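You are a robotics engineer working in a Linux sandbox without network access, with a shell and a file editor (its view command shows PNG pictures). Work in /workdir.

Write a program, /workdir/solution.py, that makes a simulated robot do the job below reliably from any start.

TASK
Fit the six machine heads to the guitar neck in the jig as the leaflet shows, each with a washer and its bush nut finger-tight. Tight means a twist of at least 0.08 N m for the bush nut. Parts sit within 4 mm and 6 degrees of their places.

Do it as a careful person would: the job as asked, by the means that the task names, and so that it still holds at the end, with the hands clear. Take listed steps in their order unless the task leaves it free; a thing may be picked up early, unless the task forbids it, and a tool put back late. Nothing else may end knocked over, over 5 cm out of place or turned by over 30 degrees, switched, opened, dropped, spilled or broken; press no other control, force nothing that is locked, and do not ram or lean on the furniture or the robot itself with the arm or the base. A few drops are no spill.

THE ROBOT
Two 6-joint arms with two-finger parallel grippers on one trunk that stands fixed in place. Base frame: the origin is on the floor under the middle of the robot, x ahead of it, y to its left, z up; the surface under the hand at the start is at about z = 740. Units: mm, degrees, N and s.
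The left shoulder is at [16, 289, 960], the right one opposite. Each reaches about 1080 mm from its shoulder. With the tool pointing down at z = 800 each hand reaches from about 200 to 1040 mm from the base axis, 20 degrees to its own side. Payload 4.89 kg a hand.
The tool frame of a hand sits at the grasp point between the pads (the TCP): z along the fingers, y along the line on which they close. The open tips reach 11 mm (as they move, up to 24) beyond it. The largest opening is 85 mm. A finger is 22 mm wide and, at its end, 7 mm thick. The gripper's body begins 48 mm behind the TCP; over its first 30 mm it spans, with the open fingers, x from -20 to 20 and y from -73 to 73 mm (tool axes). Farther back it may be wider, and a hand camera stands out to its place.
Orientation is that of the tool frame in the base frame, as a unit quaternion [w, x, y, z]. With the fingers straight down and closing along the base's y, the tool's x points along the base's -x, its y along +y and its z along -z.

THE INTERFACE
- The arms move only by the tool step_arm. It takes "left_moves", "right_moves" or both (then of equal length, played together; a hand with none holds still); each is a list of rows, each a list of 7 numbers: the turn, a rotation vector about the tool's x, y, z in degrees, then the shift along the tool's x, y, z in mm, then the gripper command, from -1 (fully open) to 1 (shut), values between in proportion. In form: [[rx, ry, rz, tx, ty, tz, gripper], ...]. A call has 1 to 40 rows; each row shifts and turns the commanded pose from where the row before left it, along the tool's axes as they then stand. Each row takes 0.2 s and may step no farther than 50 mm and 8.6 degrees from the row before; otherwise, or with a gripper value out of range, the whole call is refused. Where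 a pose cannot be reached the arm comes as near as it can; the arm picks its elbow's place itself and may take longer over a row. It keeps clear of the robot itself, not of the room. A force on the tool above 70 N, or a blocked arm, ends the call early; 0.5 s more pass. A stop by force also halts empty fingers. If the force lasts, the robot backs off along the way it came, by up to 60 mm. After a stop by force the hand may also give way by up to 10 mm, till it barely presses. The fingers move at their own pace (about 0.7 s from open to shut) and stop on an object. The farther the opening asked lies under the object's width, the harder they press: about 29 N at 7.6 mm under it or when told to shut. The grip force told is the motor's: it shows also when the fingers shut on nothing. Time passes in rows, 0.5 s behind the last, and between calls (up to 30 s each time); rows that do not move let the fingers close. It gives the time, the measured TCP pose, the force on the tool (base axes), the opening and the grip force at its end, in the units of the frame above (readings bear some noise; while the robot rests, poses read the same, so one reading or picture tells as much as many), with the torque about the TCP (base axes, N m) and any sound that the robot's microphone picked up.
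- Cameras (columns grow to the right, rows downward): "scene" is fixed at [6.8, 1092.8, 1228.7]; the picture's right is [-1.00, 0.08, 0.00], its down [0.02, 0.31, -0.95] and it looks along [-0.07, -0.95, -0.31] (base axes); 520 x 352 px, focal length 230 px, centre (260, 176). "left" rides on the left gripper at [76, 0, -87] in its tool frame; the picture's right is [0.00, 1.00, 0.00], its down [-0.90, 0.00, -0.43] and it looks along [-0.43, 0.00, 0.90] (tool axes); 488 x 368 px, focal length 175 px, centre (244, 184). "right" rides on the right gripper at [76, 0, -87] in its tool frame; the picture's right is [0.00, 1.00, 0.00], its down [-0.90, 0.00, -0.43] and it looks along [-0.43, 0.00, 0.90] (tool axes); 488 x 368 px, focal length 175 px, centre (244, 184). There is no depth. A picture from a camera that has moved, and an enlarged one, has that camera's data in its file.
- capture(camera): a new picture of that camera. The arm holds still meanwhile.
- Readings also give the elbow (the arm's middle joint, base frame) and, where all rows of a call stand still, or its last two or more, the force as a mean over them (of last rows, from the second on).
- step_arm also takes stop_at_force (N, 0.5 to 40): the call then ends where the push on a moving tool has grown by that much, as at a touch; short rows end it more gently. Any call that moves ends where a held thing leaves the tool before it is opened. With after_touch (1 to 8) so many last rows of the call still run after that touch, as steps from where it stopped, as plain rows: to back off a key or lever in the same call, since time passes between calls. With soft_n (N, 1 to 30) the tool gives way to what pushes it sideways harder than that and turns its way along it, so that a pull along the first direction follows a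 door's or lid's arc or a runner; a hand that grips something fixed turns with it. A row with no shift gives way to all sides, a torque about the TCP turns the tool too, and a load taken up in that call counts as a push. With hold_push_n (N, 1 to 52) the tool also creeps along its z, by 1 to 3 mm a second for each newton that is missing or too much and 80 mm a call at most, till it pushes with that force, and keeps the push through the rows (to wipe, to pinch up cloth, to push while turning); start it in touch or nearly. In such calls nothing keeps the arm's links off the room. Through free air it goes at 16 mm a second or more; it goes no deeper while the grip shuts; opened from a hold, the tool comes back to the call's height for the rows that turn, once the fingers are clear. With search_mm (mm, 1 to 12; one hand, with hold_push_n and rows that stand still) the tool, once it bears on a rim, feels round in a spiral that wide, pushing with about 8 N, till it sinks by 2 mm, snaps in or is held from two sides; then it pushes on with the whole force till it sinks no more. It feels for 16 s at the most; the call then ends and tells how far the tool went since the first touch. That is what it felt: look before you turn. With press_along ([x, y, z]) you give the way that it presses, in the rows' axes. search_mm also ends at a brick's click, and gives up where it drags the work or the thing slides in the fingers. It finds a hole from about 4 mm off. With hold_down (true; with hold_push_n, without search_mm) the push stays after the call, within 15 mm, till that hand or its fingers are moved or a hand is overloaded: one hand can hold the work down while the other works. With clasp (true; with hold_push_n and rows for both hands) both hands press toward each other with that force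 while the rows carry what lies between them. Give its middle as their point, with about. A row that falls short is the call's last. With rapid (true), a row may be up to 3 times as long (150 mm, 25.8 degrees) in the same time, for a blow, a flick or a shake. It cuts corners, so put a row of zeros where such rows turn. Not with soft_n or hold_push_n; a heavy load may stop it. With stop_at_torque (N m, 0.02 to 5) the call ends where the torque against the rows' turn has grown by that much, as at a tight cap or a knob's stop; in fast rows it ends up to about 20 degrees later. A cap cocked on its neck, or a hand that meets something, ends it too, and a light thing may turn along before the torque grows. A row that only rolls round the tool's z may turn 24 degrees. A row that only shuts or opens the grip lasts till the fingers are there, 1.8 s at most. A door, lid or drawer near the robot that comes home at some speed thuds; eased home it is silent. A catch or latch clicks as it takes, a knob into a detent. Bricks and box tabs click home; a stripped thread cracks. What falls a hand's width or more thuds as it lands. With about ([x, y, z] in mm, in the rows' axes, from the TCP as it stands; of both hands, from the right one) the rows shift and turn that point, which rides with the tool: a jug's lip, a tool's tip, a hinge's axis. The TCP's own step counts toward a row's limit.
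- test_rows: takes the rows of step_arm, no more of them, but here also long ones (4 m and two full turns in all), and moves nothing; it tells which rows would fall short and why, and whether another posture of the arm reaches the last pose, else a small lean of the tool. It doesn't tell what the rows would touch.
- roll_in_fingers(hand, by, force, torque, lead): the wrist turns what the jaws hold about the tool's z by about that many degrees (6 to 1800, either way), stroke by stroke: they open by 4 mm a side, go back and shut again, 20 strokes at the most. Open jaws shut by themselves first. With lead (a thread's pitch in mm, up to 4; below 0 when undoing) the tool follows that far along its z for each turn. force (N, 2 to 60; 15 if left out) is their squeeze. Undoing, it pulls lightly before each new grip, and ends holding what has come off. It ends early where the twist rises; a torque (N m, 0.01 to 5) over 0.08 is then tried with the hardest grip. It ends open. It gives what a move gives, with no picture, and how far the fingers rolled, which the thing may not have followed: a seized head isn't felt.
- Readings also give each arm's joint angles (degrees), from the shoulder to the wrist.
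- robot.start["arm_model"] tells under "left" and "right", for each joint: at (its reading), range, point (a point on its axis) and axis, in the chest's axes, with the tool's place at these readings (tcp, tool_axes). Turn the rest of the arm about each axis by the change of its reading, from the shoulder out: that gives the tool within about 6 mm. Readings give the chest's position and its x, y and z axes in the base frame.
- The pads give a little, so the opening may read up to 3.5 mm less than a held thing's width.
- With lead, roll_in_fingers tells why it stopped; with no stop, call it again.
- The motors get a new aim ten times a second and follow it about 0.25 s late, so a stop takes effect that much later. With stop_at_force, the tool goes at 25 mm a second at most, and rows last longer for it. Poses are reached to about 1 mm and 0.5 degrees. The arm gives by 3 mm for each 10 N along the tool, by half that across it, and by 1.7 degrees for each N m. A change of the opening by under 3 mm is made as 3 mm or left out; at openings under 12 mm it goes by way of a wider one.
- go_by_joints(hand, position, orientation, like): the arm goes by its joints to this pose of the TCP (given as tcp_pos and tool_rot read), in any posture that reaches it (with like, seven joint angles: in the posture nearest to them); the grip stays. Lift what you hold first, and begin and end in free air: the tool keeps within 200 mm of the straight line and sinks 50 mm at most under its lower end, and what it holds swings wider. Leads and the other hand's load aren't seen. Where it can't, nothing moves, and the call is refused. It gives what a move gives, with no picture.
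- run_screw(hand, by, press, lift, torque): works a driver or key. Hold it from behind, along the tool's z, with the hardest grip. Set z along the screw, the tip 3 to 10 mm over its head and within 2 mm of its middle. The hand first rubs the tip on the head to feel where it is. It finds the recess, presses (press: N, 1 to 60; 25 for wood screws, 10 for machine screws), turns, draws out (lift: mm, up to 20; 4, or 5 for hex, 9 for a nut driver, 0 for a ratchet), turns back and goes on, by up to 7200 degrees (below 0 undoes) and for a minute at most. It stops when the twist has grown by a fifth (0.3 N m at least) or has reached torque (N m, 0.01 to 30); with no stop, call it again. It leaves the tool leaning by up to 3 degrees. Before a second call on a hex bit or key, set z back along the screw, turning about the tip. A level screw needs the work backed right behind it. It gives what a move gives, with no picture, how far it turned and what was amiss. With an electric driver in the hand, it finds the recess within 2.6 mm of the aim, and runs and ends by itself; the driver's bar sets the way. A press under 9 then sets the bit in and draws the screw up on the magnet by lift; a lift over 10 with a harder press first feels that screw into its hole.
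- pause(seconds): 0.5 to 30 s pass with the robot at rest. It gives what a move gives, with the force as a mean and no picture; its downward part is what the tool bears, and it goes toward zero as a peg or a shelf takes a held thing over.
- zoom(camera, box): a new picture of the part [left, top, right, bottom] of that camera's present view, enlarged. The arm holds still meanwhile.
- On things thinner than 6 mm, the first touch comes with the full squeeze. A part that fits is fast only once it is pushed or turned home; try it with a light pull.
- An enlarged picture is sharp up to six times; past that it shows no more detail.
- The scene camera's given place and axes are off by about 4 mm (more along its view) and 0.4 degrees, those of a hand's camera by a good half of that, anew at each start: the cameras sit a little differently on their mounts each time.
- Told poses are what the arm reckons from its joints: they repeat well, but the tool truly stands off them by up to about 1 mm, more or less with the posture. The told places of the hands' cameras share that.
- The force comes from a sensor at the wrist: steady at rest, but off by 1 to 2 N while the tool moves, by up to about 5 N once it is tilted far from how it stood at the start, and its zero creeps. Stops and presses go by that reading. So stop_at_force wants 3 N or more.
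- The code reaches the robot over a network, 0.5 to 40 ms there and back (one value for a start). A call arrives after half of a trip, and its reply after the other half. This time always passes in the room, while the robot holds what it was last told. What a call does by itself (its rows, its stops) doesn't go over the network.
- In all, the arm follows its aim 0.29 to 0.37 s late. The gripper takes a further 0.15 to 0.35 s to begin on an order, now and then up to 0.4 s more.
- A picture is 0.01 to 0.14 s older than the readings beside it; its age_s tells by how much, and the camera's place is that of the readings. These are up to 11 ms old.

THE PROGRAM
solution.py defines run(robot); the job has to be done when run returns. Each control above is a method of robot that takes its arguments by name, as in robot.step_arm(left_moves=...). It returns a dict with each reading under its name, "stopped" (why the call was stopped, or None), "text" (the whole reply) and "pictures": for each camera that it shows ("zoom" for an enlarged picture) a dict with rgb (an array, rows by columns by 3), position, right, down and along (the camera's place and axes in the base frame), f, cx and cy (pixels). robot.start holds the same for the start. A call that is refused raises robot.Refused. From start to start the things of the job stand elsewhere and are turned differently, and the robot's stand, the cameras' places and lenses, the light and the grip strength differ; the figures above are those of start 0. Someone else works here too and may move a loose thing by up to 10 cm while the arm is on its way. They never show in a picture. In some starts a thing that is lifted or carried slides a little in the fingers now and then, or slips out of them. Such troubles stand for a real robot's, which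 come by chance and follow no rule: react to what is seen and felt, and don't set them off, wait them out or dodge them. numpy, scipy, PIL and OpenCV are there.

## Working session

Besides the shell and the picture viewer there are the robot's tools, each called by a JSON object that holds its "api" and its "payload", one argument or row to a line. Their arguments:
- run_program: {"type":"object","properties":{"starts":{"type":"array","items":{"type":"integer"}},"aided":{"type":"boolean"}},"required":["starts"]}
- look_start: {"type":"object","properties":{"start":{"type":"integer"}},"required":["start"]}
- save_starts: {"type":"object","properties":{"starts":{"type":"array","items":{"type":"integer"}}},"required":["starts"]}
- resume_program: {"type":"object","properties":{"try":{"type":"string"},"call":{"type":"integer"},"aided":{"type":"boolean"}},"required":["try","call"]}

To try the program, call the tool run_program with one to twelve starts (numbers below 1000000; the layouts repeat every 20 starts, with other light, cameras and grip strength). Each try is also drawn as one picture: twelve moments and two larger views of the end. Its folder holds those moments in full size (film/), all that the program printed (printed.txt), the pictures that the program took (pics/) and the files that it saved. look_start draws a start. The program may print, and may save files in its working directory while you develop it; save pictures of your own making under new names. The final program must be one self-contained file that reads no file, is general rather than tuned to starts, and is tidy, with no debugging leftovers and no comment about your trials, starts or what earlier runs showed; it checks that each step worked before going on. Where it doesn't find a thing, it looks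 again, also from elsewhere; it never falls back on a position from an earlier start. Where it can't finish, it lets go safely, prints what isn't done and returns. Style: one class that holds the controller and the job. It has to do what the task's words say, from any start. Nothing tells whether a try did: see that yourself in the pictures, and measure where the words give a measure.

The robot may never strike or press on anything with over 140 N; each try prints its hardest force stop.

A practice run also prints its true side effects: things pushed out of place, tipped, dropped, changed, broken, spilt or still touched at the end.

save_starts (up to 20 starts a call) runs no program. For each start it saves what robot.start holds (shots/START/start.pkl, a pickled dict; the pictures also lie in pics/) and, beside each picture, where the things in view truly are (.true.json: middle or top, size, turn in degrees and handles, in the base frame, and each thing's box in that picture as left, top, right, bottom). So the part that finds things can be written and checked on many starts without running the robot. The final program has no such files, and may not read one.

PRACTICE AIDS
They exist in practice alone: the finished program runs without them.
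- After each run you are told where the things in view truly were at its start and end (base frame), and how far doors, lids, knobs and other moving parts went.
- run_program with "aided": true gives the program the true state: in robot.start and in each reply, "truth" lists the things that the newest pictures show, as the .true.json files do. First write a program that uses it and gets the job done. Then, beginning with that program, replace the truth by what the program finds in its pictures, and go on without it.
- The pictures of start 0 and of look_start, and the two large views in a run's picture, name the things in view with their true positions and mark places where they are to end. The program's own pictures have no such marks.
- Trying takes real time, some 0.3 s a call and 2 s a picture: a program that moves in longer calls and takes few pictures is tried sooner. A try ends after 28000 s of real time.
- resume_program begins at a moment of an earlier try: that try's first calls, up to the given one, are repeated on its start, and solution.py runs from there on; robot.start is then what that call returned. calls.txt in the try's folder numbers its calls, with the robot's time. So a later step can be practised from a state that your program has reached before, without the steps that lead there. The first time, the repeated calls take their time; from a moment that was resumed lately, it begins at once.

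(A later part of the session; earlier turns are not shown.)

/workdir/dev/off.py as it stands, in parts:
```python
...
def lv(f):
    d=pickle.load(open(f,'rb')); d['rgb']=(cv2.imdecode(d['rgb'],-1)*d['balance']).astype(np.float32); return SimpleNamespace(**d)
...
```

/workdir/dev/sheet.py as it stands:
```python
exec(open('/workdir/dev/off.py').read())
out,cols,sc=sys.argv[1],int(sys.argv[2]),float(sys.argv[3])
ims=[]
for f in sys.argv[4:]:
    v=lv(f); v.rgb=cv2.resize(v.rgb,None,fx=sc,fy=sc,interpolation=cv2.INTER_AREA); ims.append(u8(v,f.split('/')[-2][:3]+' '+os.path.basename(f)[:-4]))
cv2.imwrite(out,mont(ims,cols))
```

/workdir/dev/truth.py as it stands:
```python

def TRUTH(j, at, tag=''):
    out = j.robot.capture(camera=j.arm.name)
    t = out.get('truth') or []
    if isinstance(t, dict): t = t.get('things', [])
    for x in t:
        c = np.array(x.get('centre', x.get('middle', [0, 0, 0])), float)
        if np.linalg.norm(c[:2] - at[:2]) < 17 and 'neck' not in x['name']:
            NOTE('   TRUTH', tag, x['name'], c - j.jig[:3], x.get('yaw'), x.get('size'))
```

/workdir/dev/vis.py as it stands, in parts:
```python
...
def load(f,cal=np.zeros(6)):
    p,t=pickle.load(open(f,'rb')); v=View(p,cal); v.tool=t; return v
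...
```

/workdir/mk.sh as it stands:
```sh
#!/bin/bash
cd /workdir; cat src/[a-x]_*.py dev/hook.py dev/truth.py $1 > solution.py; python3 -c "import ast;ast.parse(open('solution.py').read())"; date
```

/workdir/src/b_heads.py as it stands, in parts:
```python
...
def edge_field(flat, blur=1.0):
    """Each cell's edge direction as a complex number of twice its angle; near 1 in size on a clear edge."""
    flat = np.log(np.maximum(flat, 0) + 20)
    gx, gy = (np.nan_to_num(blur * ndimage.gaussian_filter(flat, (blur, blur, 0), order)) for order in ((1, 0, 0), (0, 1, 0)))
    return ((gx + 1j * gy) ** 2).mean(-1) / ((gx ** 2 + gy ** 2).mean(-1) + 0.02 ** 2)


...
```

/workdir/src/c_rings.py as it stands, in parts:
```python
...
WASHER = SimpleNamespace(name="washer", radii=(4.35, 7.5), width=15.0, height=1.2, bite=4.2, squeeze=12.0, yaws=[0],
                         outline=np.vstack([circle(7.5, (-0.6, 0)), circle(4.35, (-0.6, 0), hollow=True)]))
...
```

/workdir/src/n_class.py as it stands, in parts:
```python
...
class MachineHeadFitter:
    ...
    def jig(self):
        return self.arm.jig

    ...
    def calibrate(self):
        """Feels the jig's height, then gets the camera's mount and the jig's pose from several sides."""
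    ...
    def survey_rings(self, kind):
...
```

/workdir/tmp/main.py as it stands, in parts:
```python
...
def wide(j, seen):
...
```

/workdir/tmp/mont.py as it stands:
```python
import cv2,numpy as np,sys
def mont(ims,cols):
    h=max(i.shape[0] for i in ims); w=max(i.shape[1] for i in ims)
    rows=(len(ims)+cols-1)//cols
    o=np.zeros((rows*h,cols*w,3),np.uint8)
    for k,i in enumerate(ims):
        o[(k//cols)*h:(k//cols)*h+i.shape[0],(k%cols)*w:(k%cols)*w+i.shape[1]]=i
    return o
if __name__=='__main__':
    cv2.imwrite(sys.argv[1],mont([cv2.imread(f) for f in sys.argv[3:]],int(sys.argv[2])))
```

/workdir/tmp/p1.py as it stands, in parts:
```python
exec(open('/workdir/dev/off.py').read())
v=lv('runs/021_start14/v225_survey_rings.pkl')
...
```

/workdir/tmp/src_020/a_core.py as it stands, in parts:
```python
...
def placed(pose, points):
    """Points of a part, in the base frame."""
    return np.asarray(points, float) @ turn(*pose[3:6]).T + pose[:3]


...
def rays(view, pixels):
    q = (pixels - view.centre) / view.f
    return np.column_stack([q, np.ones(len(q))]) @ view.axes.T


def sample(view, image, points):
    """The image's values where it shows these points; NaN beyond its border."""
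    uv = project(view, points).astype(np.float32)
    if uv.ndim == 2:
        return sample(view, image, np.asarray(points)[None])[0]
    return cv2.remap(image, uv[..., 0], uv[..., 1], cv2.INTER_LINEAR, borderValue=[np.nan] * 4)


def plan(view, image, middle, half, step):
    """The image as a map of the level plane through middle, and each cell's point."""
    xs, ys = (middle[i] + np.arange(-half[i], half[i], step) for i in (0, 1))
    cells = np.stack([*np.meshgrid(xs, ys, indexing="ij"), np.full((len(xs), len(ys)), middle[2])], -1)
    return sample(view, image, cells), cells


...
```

{"api": "resume_program", "payload": {
  "try": "021_start12",
  "call": 128,
  "aided": true
}}

```text
start 12: the program ran to its end; ended at 409 s after 142 calls; force stops 0; side effects: none; picture: runs/034_start12/film.png
truly, at the start (base frame, mm): guitar neck middle [740.0, -253.0, 779.0], turned -91.0 degrees; machine head middle [480.0, -122.0, 759.0], turned 72.0 degrees; machine head middle [443.0, -196.0, 759.0], turned 94.0 degrees; washer middle [458.0, 107.0, 757.0], turned -98.0 degrees; machine head middle [488.0, -242.0, 759.0], turned 86.0 degrees; washer middle [453.0, 66.0, 757.0], turned -98.0 degrees; machine head middle [454.0, -303.0, 759.0], turned 101.0 degrees; washer middle [447.0, 24.0, 757.0], turned -98.0 degrees; machine head middle [453.0, -367.0, 759.0], turned -111.0 degrees; washer middle [442.0, -17.0, 757.0], turned -98.0 degrees; machine head middle [451.0, -464.0, 759.0], turned 150.0 degrees; washer middle [436.0, -59.0, 757.0], turned -98.0 degrees; bush nut middle [498.0, 145.0, 753.0], turned -98.0 degrees; bush nut middle [492.0, 103.0, 753.0], turned -98.0 degrees; bush nut middle [487.0, 61.0, 753.0], turned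 -98.0 degrees; bush nut middle [481.0, 20.0, 753.0], turned -98.0 degrees
truly, at the end (base frame, mm): guitar neck middle [597.0, -180.0, 777.0], turned -90.0 degrees; machine head middle [636.0, 12.0, 771.0], turned -90.0 degrees; washer middle [464.0, 149.0, 757.0], turned -98.0 degrees; machine head middle [557.0, 101.0, 771.0], turned 90.0 degrees; washer middle [523.0, 103.0, 741.0], turned -138.0 degrees; machine head middle [557.0, 15.0, 771.0], turned 90.0 degrees; washer middle [500.0, 26.0, 745.0], turned -13.0 degrees; machine head middle [557.0, 58.0, 771.0], turned 90.0 degrees; washer middle [505.0, 26.0, 741.0], turned 58.0 degrees; machine head middle [636.0, 98.0, 771.0], turned -90.0 degrees; washer middle [522.0, -41.0, 741.0], turned 102.0 degrees; machine head middle [636.0, 55.0, 771.0], turned -89.0 degrees; washer middle [593.0, 26.0, 778.0], turned -104.0 degrees; bush nut middle [498.0, 144.0, 753.0], turned -98.0 degrees; bush nut middle [524.0, 87.0, 746.0], turned 176.0 degrees; bush nut middle [506.0, 47.0, 746.0], turned -2.0 degrees
[349.0 #216] AT washer [-133.27   92.13    5.  ] 0 -98.0
[355.4 #222] AT washer [-74.27  46.13 -11.  ] 0 -138.0
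[362.4 #228] AT washer [-97.27 -30.87  -7.  ] 42 -13.0
[369.2 #234] AT washer [-92.27 -30.87 -11.  ] 180 58.0
[375.8 #240] AT washer [-75.27 -97.87 -11.  ] 180 102.0
[382.6 #246] AT washer [ -4.27 -30.87  26.  ] 0 -104.0
[389.4 #252] AT bush nut [-99.27  87.13   1.  ] 0 -98.0
[395.5 #258] AT bush nut [-73.27  30.13  -6.  ] 90 176.0
[402.5 #264] AT bush nut [-91.27  -9.87  -6.  ] 90 -2.0
```

```bash
cd /workdir && (echo; echo "STATE='/workdir/runs/021_start8/state_fit_neck.pkl'; SEED=4; PACE=15"; cat dev/d2.py) > tmp/main.py; ./mk.sh tmp/main.py
```

```text
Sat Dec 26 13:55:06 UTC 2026
```

{"api": "resume_program", "payload": {
  "try": "021_start8",
  "call": 148,
  "aided": true
}}

```text
start 8: the program ran to its end; ended at 456 s after 139 calls; force stops 0; side effects: none; picture: runs/035_start8/film.png
truly, at the start (base frame, mm): guitar neck middle [807.0, -156.0, 779.0], turned -95.0 degrees; machine head middle [578.0, 326.0, 759.0], turned 12.0 degrees; washer middle [521.0, 236.0, 757.0], turned -98.0 degrees; machine head middle [508.0, -73.0, 759.0], turned 109.0 degrees; washer middle [515.0, 195.0, 757.0], turned -98.0 degrees; machine head middle [529.0, -125.0, 759.0], turned -93.0 degrees; washer middle [509.0, 153.0, 757.0], turned -98.0 degrees; machine head middle [508.0, -212.0, 759.0], turned -28.0 degrees; washer middle [502.0, 112.0, 757.0], turned -98.0 degrees; machine head middle [495.0, -443.0, 759.0], turned -48.0 degrees; washer middle [496.0, 70.0, 757.0], turned -98.0 degrees; machine head middle [522.0, -336.0, 759.0], turned -137.0 degrees; washer middle [490.0, 29.0, 757.0], turned -98.0 degrees; bush nut middle [555.0, 231.0, 753.0], turned -98.0 degrees; bush nut middle [548.0, 190.0, 753.0], turned -98.0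 degrees; bush nut middle [542.0, 148.0, 753.0], turned -98.0 degrees
truly, at the end (base frame, mm): guitar neck middle [647.0, -80.0, 777.0], turned -90.0 degrees; machine head middle [608.0, 201.0, 771.0], turned 90.0 degrees; washer middle [521.0, 236.0, 757.0], turned -98.0 degrees; machine head middle [608.0, 158.0, 771.0], turned 90.0 degrees; washer middle [573.0, 128.0, 741.0], turned -148.0 degrees; machine head middle [687.0, 198.0, 771.0], turned -90.0 degrees; washer middle [526.0, 163.0, 749.0], turned 111.0 degrees; machine head middle [687.0, 155.0, 771.0], turned -90.0 degrees; washer middle [543.0, 131.0, 749.0], turned -126.0 degrees; machine head middle [687.0, 112.0, 771.0], turned -90.0 degrees; washer middle [639.0, 105.0, 778.0], turned -96.0 degrees; machine head middle [608.0, 115.0, 771.0], turned 90.0 degrees; washer middle [553.0, 17.0, 741.0], turned 74.0 degrees; bush nut middle [555.0, 231.0, 753.0], turned -98.0 degrees; bush nut middle [522.0, 143.0, 753.0], turned -83.0 degrees; bush nut middle [568.0, 147.0, 745.0], turned -100.0 degrees
[394.8 #233] AT washer [-126.5    80.06    4.1 ] 0 -98.0
[401.2 #239] AT washer [-74.5  -27.94 -11.9 ] 0 -148.0
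[408.4 #245] AT washer [-121.5     7.06   -3.9 ] 180 111.0
[414.8 #251] AT washer [-104.5   -24.94   -3.9 ] 0 -126.0
[421.6 #257] AT washer [ -8.5  -50.94  25.1 ] 0 -96.0
[428.6 #263] AT washer [ -94.5  -138.94  -11.9 ] 0 74.0
[435.4 #269] AT bush nut [-92.5   75.06   0.1 ] 0 -98.0
[442.2 #275] AT bush nut [-125.5   -12.94    0.1 ] 180 -83.0
[449.2 #281] AT bush nut [-79.5   -8.94  -7.9 ] 180 -100.0
```

```bash
cd /workdir && python3 dev/sheet.py tmp/s.png 3 1 runs/03[345]_*/v*wide.pkl
```

```text
(no output)
```

View /workdir/tmp/s.png

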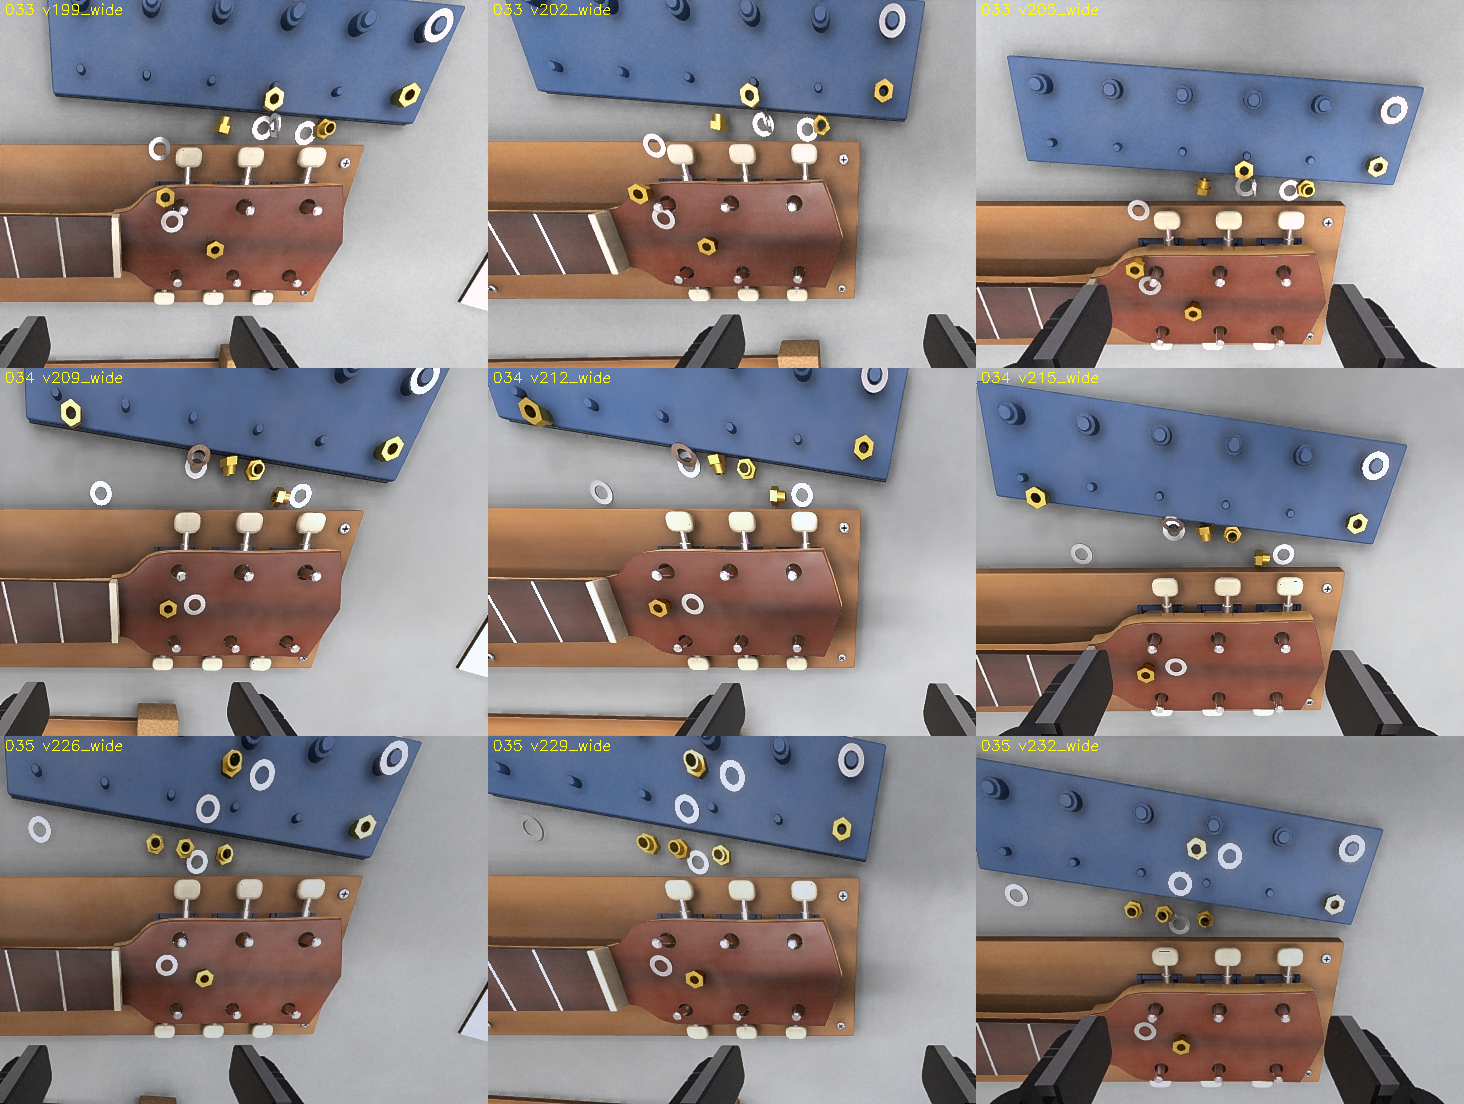

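```bash
cd /workdir && python3 dev/sheet.py tmp/s.png 9 0.36 runs/03[345]_*/v*close.pkl
```

```text
(no output)
```

View /workdir/tmp/s.png

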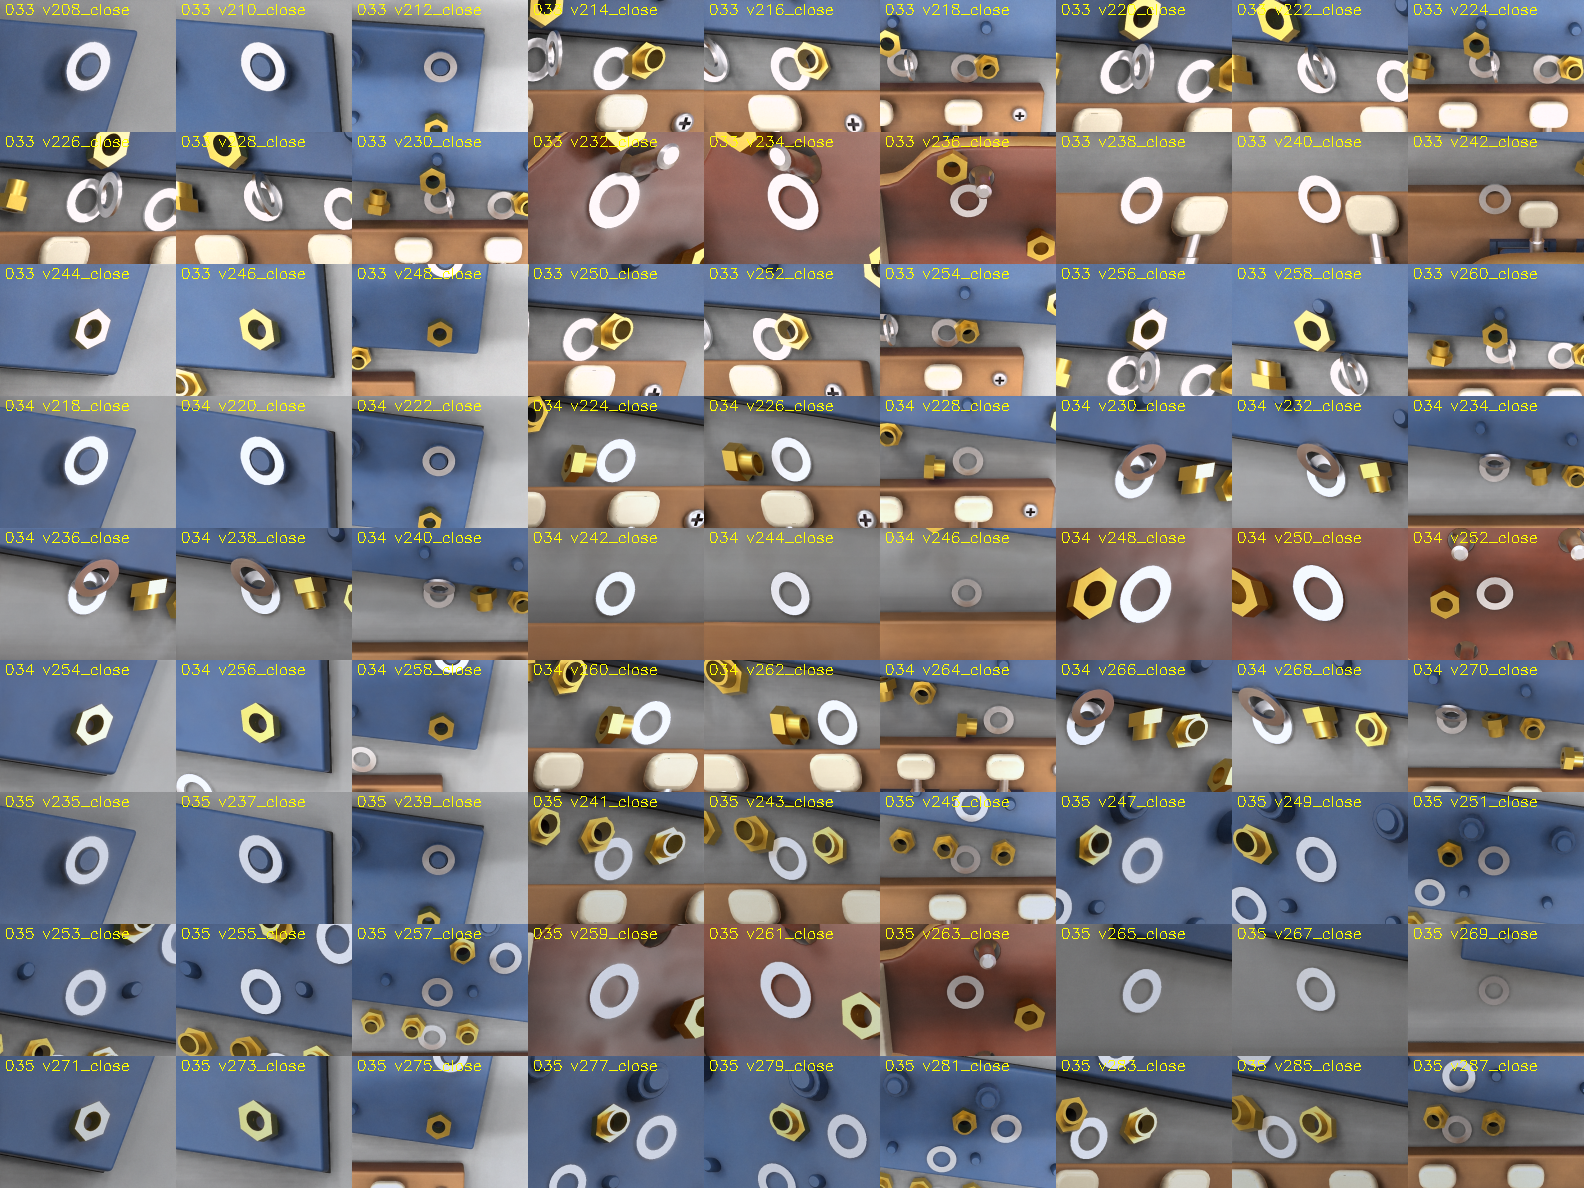

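```bash
cd /workdir && cat > tmp/g1.py <<'EOF'
exec(open('/workdir/dev/off.py').read())
def ortho(f, z, c, half, step):
    v = lv(f); mid = placed(v.jig, (*c, z))
    im, cells = plan(v, v.rgb, mid, half, step)
    im = np.ascontiguousarray(np.nan_to_num(im)[..., ::-1].clip(0, 255).astype(np.uint8))
    for x in range(-300, 300, 10):
        r = int(round((x + v.jig[0] - cells[0, 0, 0]) / step))
        if 0 <= r < im.shape[0]:
            im[r, ::4] = (0, 255, 0); cv2.putText(im, str(x), (0, r), 0, 0.35, (0, 255, 255), 1)
        r = int(round((x + v.jig[1] - cells[0, 0, 1]) / step))
        if 0 <= r < im.shape[1]:
            im[::4, r] = (0, 255, 0); cv2.putText(im, str(x), (r, 10), 0, 0.35, (0, 255, 255), 1)
    return im
a = ortho('runs/032_start11/v129_shots.pkl', 24.8, (-10, 0), (65, 110), 0.2)
b = ortho('runs/032_start11/v129_shots.pkl', 0, (-10, 0), (65, 110), 0.2)
cv2.imwrite('tmp/s.png', np.vstack([a, b]))
EOF
python3 tmp/g1.py
```

```text
(no output)
```

View /workdir/tmp/s.png

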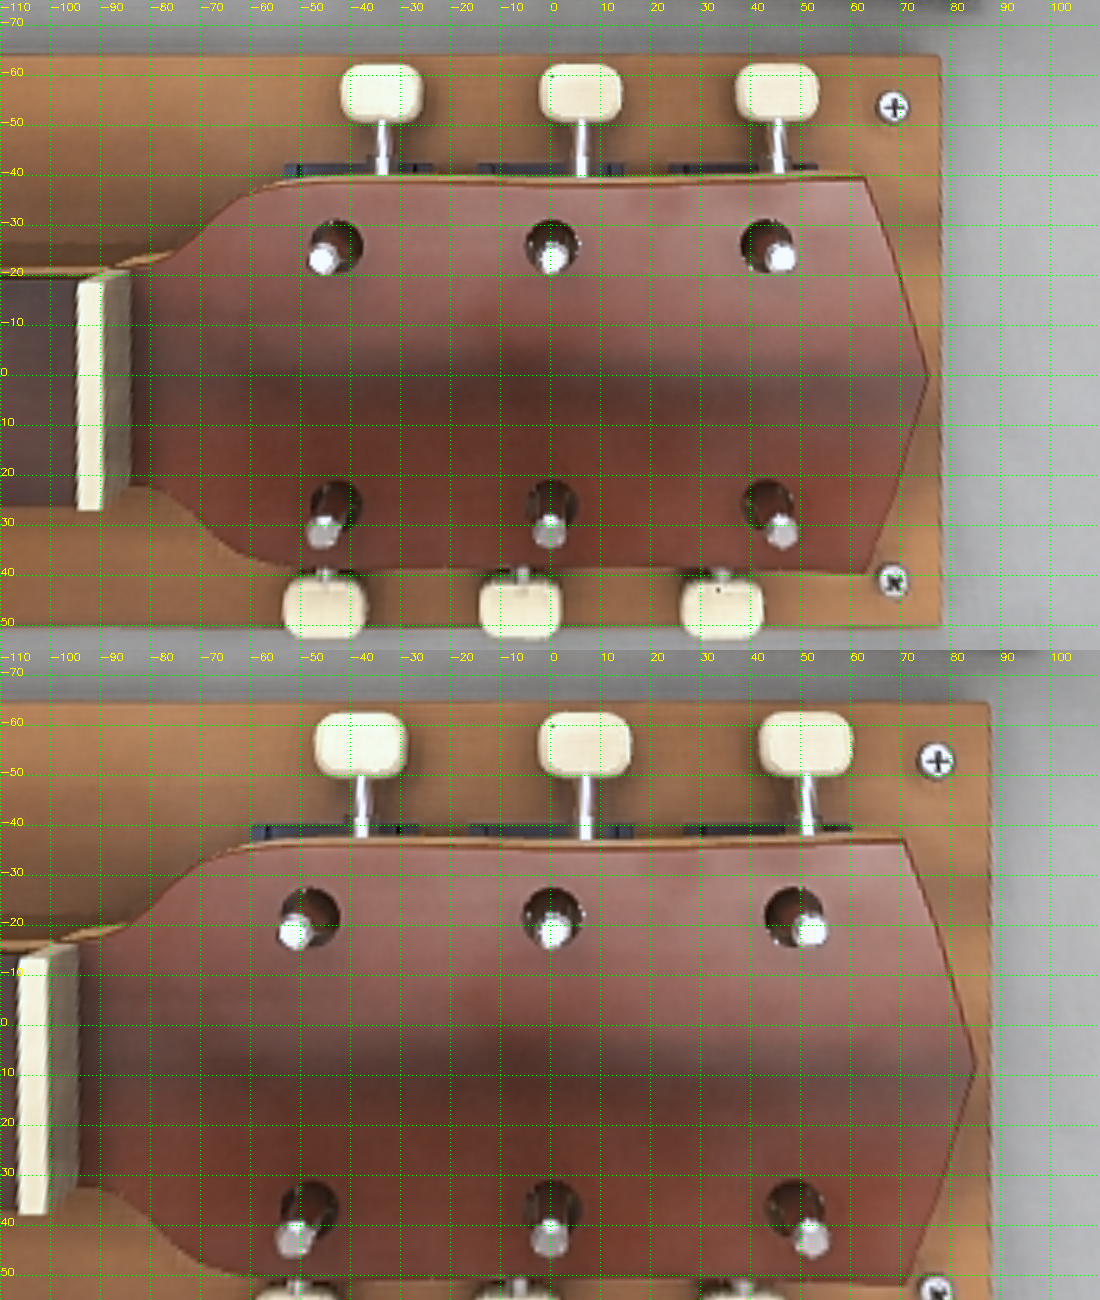

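```bash
cd /workdir && cat > tmp/g2.py <<'EOF'
exec(open('/workdir/tmp/g1.py').read().split("a = ortho")[0])
ims=[]
for f in sorted(glob.glob('runs/02[01]_*/v002_find_jig.pkl')):
    v = lv(f); r=os.path.dirname(f)
    j=lv(sorted(glob.glob(r+'/v*calibrate.pkl'))[0]).jig
    im, cells = plan(v, v.rgb, placed(j,(-80,-60,-12)), (190, 420), 1.7)
    im = np.ascontiguousarray(np.nan_to_num(im)[..., ::-1].clip(0, 255).astype(np.uint8))
    im[int((190+80-193)/1.7), ::6]=(0,255,0)
    cv2.putText(im, r[-8:]+' %d %d'%(j[0],j[1]), (0, 12), 0, 0.45, (0, 255, 255), 1); ims.append(im)
cv2.imwrite('tmp/s.png', mont(ims,3))
EOF
python3 tmp/g2.py
```

```text
Traceback (most recent call last):
  File "/workdir/tmp/g2.py", line 10, in <module>
    cv2.imwrite('tmp/s.png', mont(ims,3))
                             ~~~~^^^^^^^
  File "/workdir/tmp/mont.py", line 3, in mont
    h=max(i.shape[0] for i in ims); w=max(i.shape[1] for i in ims)
ValueError: max() iterable argument is empty
```

View /workdir/tmp/s.png

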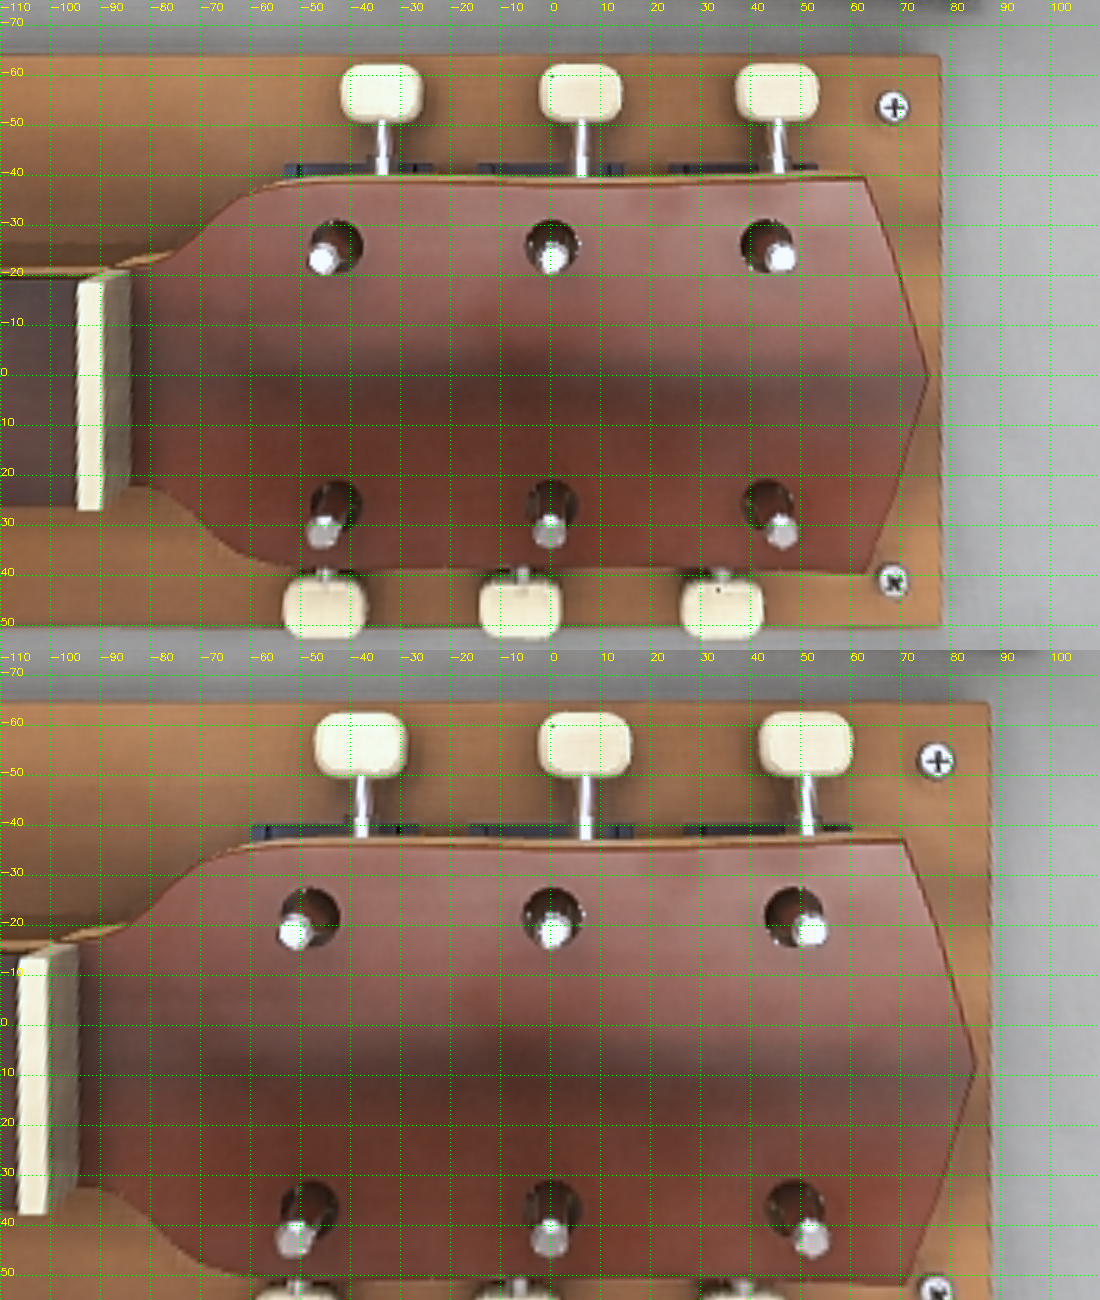

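```bash
cd /workdir && ls runs/021_start8 | head -20; cat > tmp/g2.py <<'EOF'
exec(open('/workdir/tmp/g1.py').read().split("a = ortho")[0])
ims=[]
for r in sorted(glob.glob('runs/02[01]_*')):
    fs=sorted(glob.glob(r+'/v*survey_rings.pkl'))
    if not fs: continue
    v = lv(fs[0]); j=v.jig
    im, cells = plan(v, v.rgb, placed(j,(-120,-20,-12)), (150, 300), 1.25)
    im = np.ascontiguousarray(np.nan_to_num(im)[..., ::-1].clip(0, 255).astype(np.uint8))
    im[int((150+120-193)/1.25), ::6]=(0,255,0)
    cv2.putText(im, r[-8:]+' %d %d'%(j[0],j[1]), (0, 12), 0, 0.45, (0, 255, 255), 1); ims.append(im)
cv2.imwrite('tmp/s2.png', mont(ims,3))
EOF
python3 tmp/g2.py
```

```text
calls.txt
film
film.png
log.txt
pics
printed.txt
solution.py
state_fit_heads.pkl
state_fit_neck.pkl
state_fit_nuts.pkl
state_fit_washers.pkl
state_set_up.pkl
v003_find_jig.pkl
v007_calibrate.pkl
v009_calibrate.pkl
v011_calibrate.pkl
v013_calibrate.pkl
v015_calibrate.pkl
v018_find_jig.pkl
v022_calibrate.pkl
```

View /workdir/tmp/s2.png

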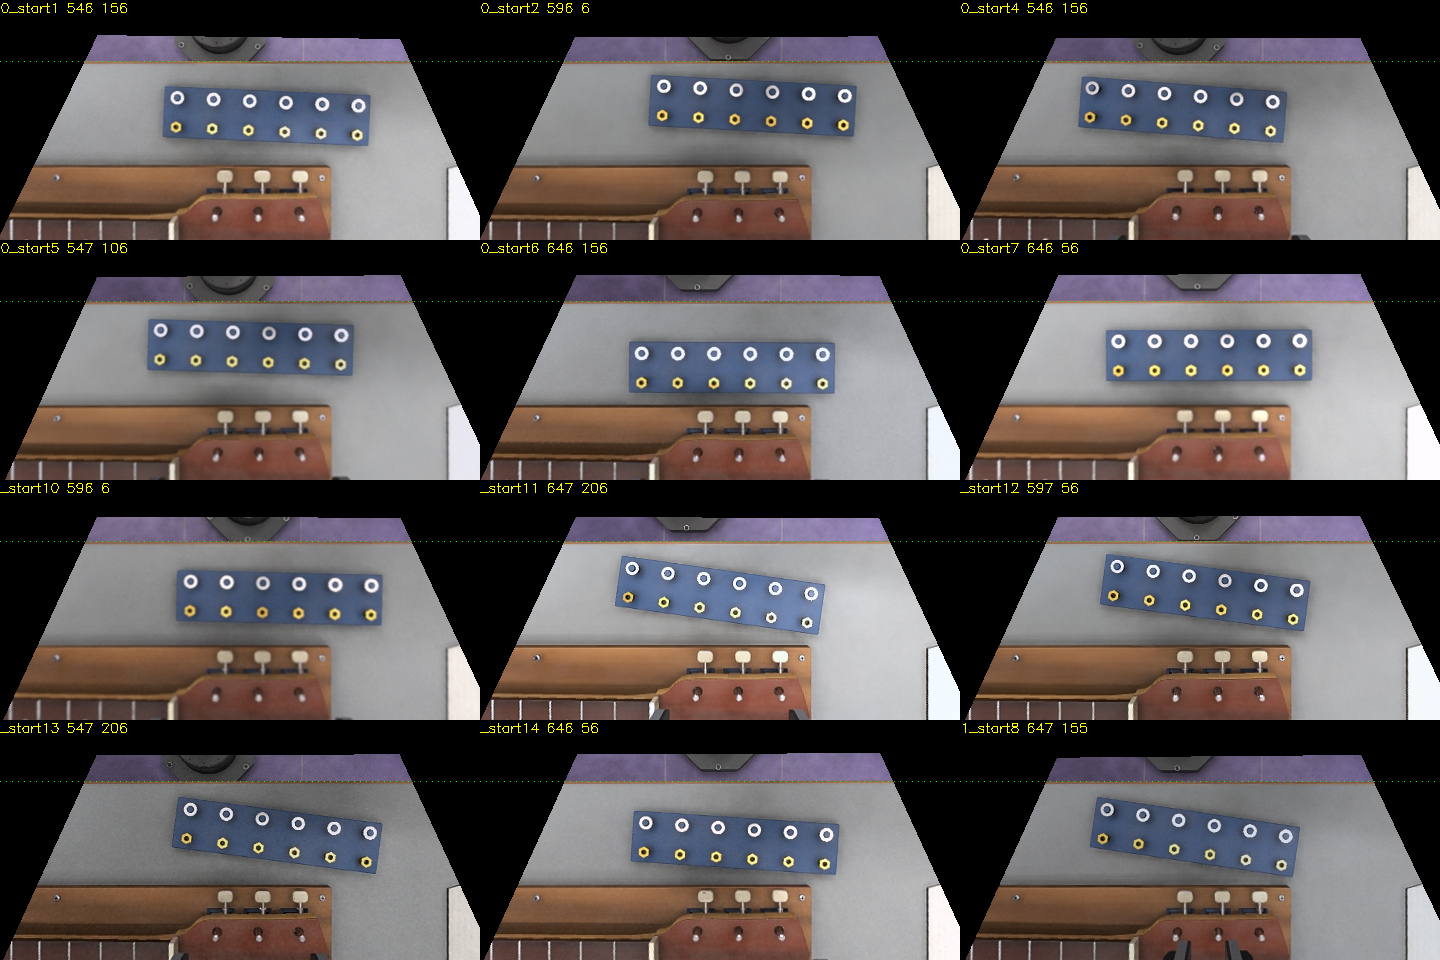

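```bash
cd /workdir && cat > src/e_strays.py <<'EOF'


# Washers and nuts that have fallen, and may lie or lean anyhow.

def from_above(view, middle, half, step):
    """The view as a camera at the same place would see it that looked straight down."""
    rgb, cells = plan(view, view.rgb, middle, half, step)
    return SimpleNamespace(rgb=rgb, place=view.place, axes=np.array([[0.0, 1, 0], [1, 0, 0], [0, 0, -1]]),
                           f=(view.place[2] - middle[2]) / step, centre=(view.place - cells[0, 0])[[1, 0]] / step)


def washer_likeness(rgb, step):
    """For each cell, how well two concentric ellipses of a washer's size follow the edges round it."""
    field = edge_field(rgb)
    size, best = int(10 / step), 0
    around = np.exp(2j * np.pi * np.arange(40) / 40)
    slants = [(1.0, 0)] + [(ratio, way) for ratio in (0.86, 0.72, 0.58, 0.44, 0.3) for way in range(0, 180, 15)]
    for scale in (0.94, 1.0, 1.06, 1.12):
        for ratio, way in slants[:1 if scale > 1.1 else None]:
            spin = np.exp(1j * np.radians(way))
            out = (ratio * around.real + 1j * around.imag) * spin
            kernel = np.zeros((2 * size + 1, 2 * size + 1), complex)
            for radius in WASHER.radii:
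                at = (around.real + 1j * ratio * around.imag) * spin * radius * scale / step + size * (1 + 1j)
                np.add.at(kernel, (at.real.round().astype(int), at.imag.round().astype(int)), (out / np.abs(out)) ** 2 / 80)
            score = sum(cv2.filter2D(part(field).astype(np.float32), -1, part(kernel)) for part in (np.real, np.imag))
            best = np.maximum(best, score - 0.25 * (1 - ratio))
    return best


def brass(rgb):
    red, green, blue = np.moveaxis(rgb + 8, -1, 0)
    return np.log(green / blue) - 2 * np.maximum(np.log(red / green), 0.05)


def nut_likeness(rgb, step):
    """For each cell, how much of a nut-sized patch round it is brass."""
    mask = np.clip(np.nan_to_num(brass(rgb)) / 0.15, 0, 1).astype(np.float32)
    return 1.5 * cv2.GaussianBlur(mask, (0, 0), 3.5 / step)


def sightings(views, likeness, middle, half, step):
    """Points round middle on which the views agree, each with its score; the likeliest first."""
    views = [from_above(view, middle, half, step) for view in views]
    maps = [likeness(view.rgb, step).astype(np.float32) for view in views]
    found = []
    for view, image in zip(views, maps):
        peaks = np.argwhere((image == ndimage.maximum_filter(image, int(8 / step))) & (image > 0.4))
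        for ray in rays(view, peaks[:, ::-1]):
            line = view.place + np.outer((middle[2] + np.arange(-22, 30, 0.25) - view.place[2]) / ray[2], ray)
            scores = np.nan_to_num([sample(*pair, line) for pair in zip(views, maps)]).mean(0)
            found.append((scores.max(), line[scores.argmax()]))
    found.sort(key=lambda pair: -pair[0])
    return [pair for i, pair in enumerate(found) if all(np.linalg.norm((pair[1] - other)[:2]) > 6 for _, other in found[:i])]
EOF
cat > tmp/s1.py <<'EOF'
exec(open('/workdir/dev/off.py').read())
import time
rows=[]
for r in sorted(glob.glob('runs/03[345]_*')):
    views=[lv(f) for f in sorted(glob.glob(r+'/v*wide.pkl'))]; j=views[0].jig
    truth=[x for x,_ in pickle.load(open(r+'/truth.pkl','rb'))]
    mid=placed(j,(-80,0,0))
    for name,fn in (('washer',washer_likeness),('bush nut',nut_likeness)):
        t=time.time(); found=sightings(views,fn,mid,(130,170),0.6); print(r,name,time.time()-t)
        for s,p in found[:11]:
            d=min((np.array(x['centre'])-p for x in truth if x['name']==name),key=np.linalg.norm)
            print('   %.2f'%s,(p-j[:3]).round(1),d.round(1) if np.linalg.norm(d)<6 else '')
    v=from_above(views[1],mid,(130,170),0.6)
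    g=lambda a: np.dstack([(np.nan_to_num(a)*255).clip(0,255).astype(np.uint8)]*3)
    rows+= [np.nan_to_num(v.rgb)[...,::-1].clip(0,255).astype(np.uint8), g(washer_likeness(v.rgb,0.6)), g(0.5+brass(v.rgb))]
cv2.imwrite('tmp/s.png',mont(rows,3))
EOF
python3 tmp/s1.py
```

```text
runs/033_start14 washer 13.30323052406311
   0.94 [-127.6  103.6    5.3] [ 0.7 -0.3 -0.2]
   0.93 [-61.8 -56.3   1.8] [-0.1 -0.3 -0.7]
   0.85 [-16.2 -48.1  26.3] [-0.7 -0.5 -0.2]
   0.85 [-93.8 101.2   6. ] 
   0.85 [-72.6  49.6 -10. ] [-0.3  0.7 -0.9]
   0.84 [-90.9  15.6   6. ] 
   0.71 [-75.7  18.2 -10. ] [-0.2  0.2 -0.9]
   0.66 [-75.4  60.7  -5.5] 
   0.53 [  5.4 -18.8  29.8] 
   0.51 [-32.9 -53.7  29.8] 
   0.50 [-26.4  42.5  27.5] 
runs/033_start14 bush nut 0.10398316383361816
   1.23 [  3.9 -18.8  29.8] 
   1.18 [-32.  -55.1  29.8] 
   1.13 [-75.4  60.8  -6.2] [ 0.5 -0.5 -0.7]
   1.06 [-76.6 -11.9  -4.7] 
   1.03 [-91.3  15.1   3. ] [ 0.4  0.2 -1.9]
   0.93 [-93.6 101.6   3.5] [ 0.7 -0.2 -2.4]
runs/034_start12 washer 13.383018016815186
   0.97 [ -4.1 -30.9  26.8] [-0.1  0.1 -0.8]
   0.95 [-74.4  46.  -10. ] [ 0.2  0.2 -1. ]
   0.95 [-75.  -97.8  -9.5] [-0.2 -0.1 -1.5]
   0.85 [-99.1  87.5   5.8] 
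   0.83 [-115.9 -111.3    6. ] 
   0.71 [-89.3   9.   -7.7] 
   0.69 [-132.8   92.4    4.5] [-0.5 -0.3  0.5]
   0.69 [-92.  -31.1  -9.5] [-0.3  0.3 -1.5]
   0.53 [-71.8  32.8  13. ] 
   0.52 [  0.7 -51.9  29.8] 
   0.51 [-53.4  76.    2.8] 
runs/034_start12 bush nut 0.07117033004760742
   1.16 [ -0.3 -51.9  29.8] 
   1.13 [-115.6 -111.9    3.3] 
   1.07 [-89.5   9.   -9.5] 
   1.02 [-92.3  -9.9  -3. ] [ 1.  0. -3.]
   1.02 [-99.1  87.5   2.8] [-0.2 -0.4 -1.8]
   0.88 [-73.6  29.1  -6.2] [0.3 1.1 0.2]
runs/035_start8 washer 12.954078435897827
   0.98 [-103.9  -25.1   -3.3] [-0.6  0.2 -0.7]
   0.98 [ -7.9 -51.2  26. ] [-0.6  0.3 -0.9]
   0.97 [-121.     7.    -3.3] [-0.5  0.  -0.7]
   0.97 [-126.    80.7    3.5] [-0.5 -0.6  0.6]
   0.86 [-74.1 -28.6 -11.3] [-0.4  0.7 -0.7]
   0.85 [-92.3  75.4   4.5] 
   0.78 [ -94.3 -139.3  -11.3] [-0.2  0.4 -0.7]
   0.72 [-125.4  -13.3   -0. ] 
   0.71 [-82.5 -38.4  -8. ] 
   0.69 [-85.  -59.1  -8.3] 
   0.68 [-78.4  -9.6  -9.3] 
runs/035_start8 bush nut 0.07439374923706055
   1.22 [  0.6 -27.4  29.7] 
   1.12 [-85.3 -59.2  -9.5] 
   1.07 [-82.6 -38.4  -9.3] 
   0.99 [-78.9  -9.3 -10.3] [-0.6  0.4  2.3]
   0.79 [-124.5  -13.1   -1. ] [-1.   0.2  1.1]
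   0.58 [-92.3  75.4   4.2] [-0.2 -0.3 -4.2]
```

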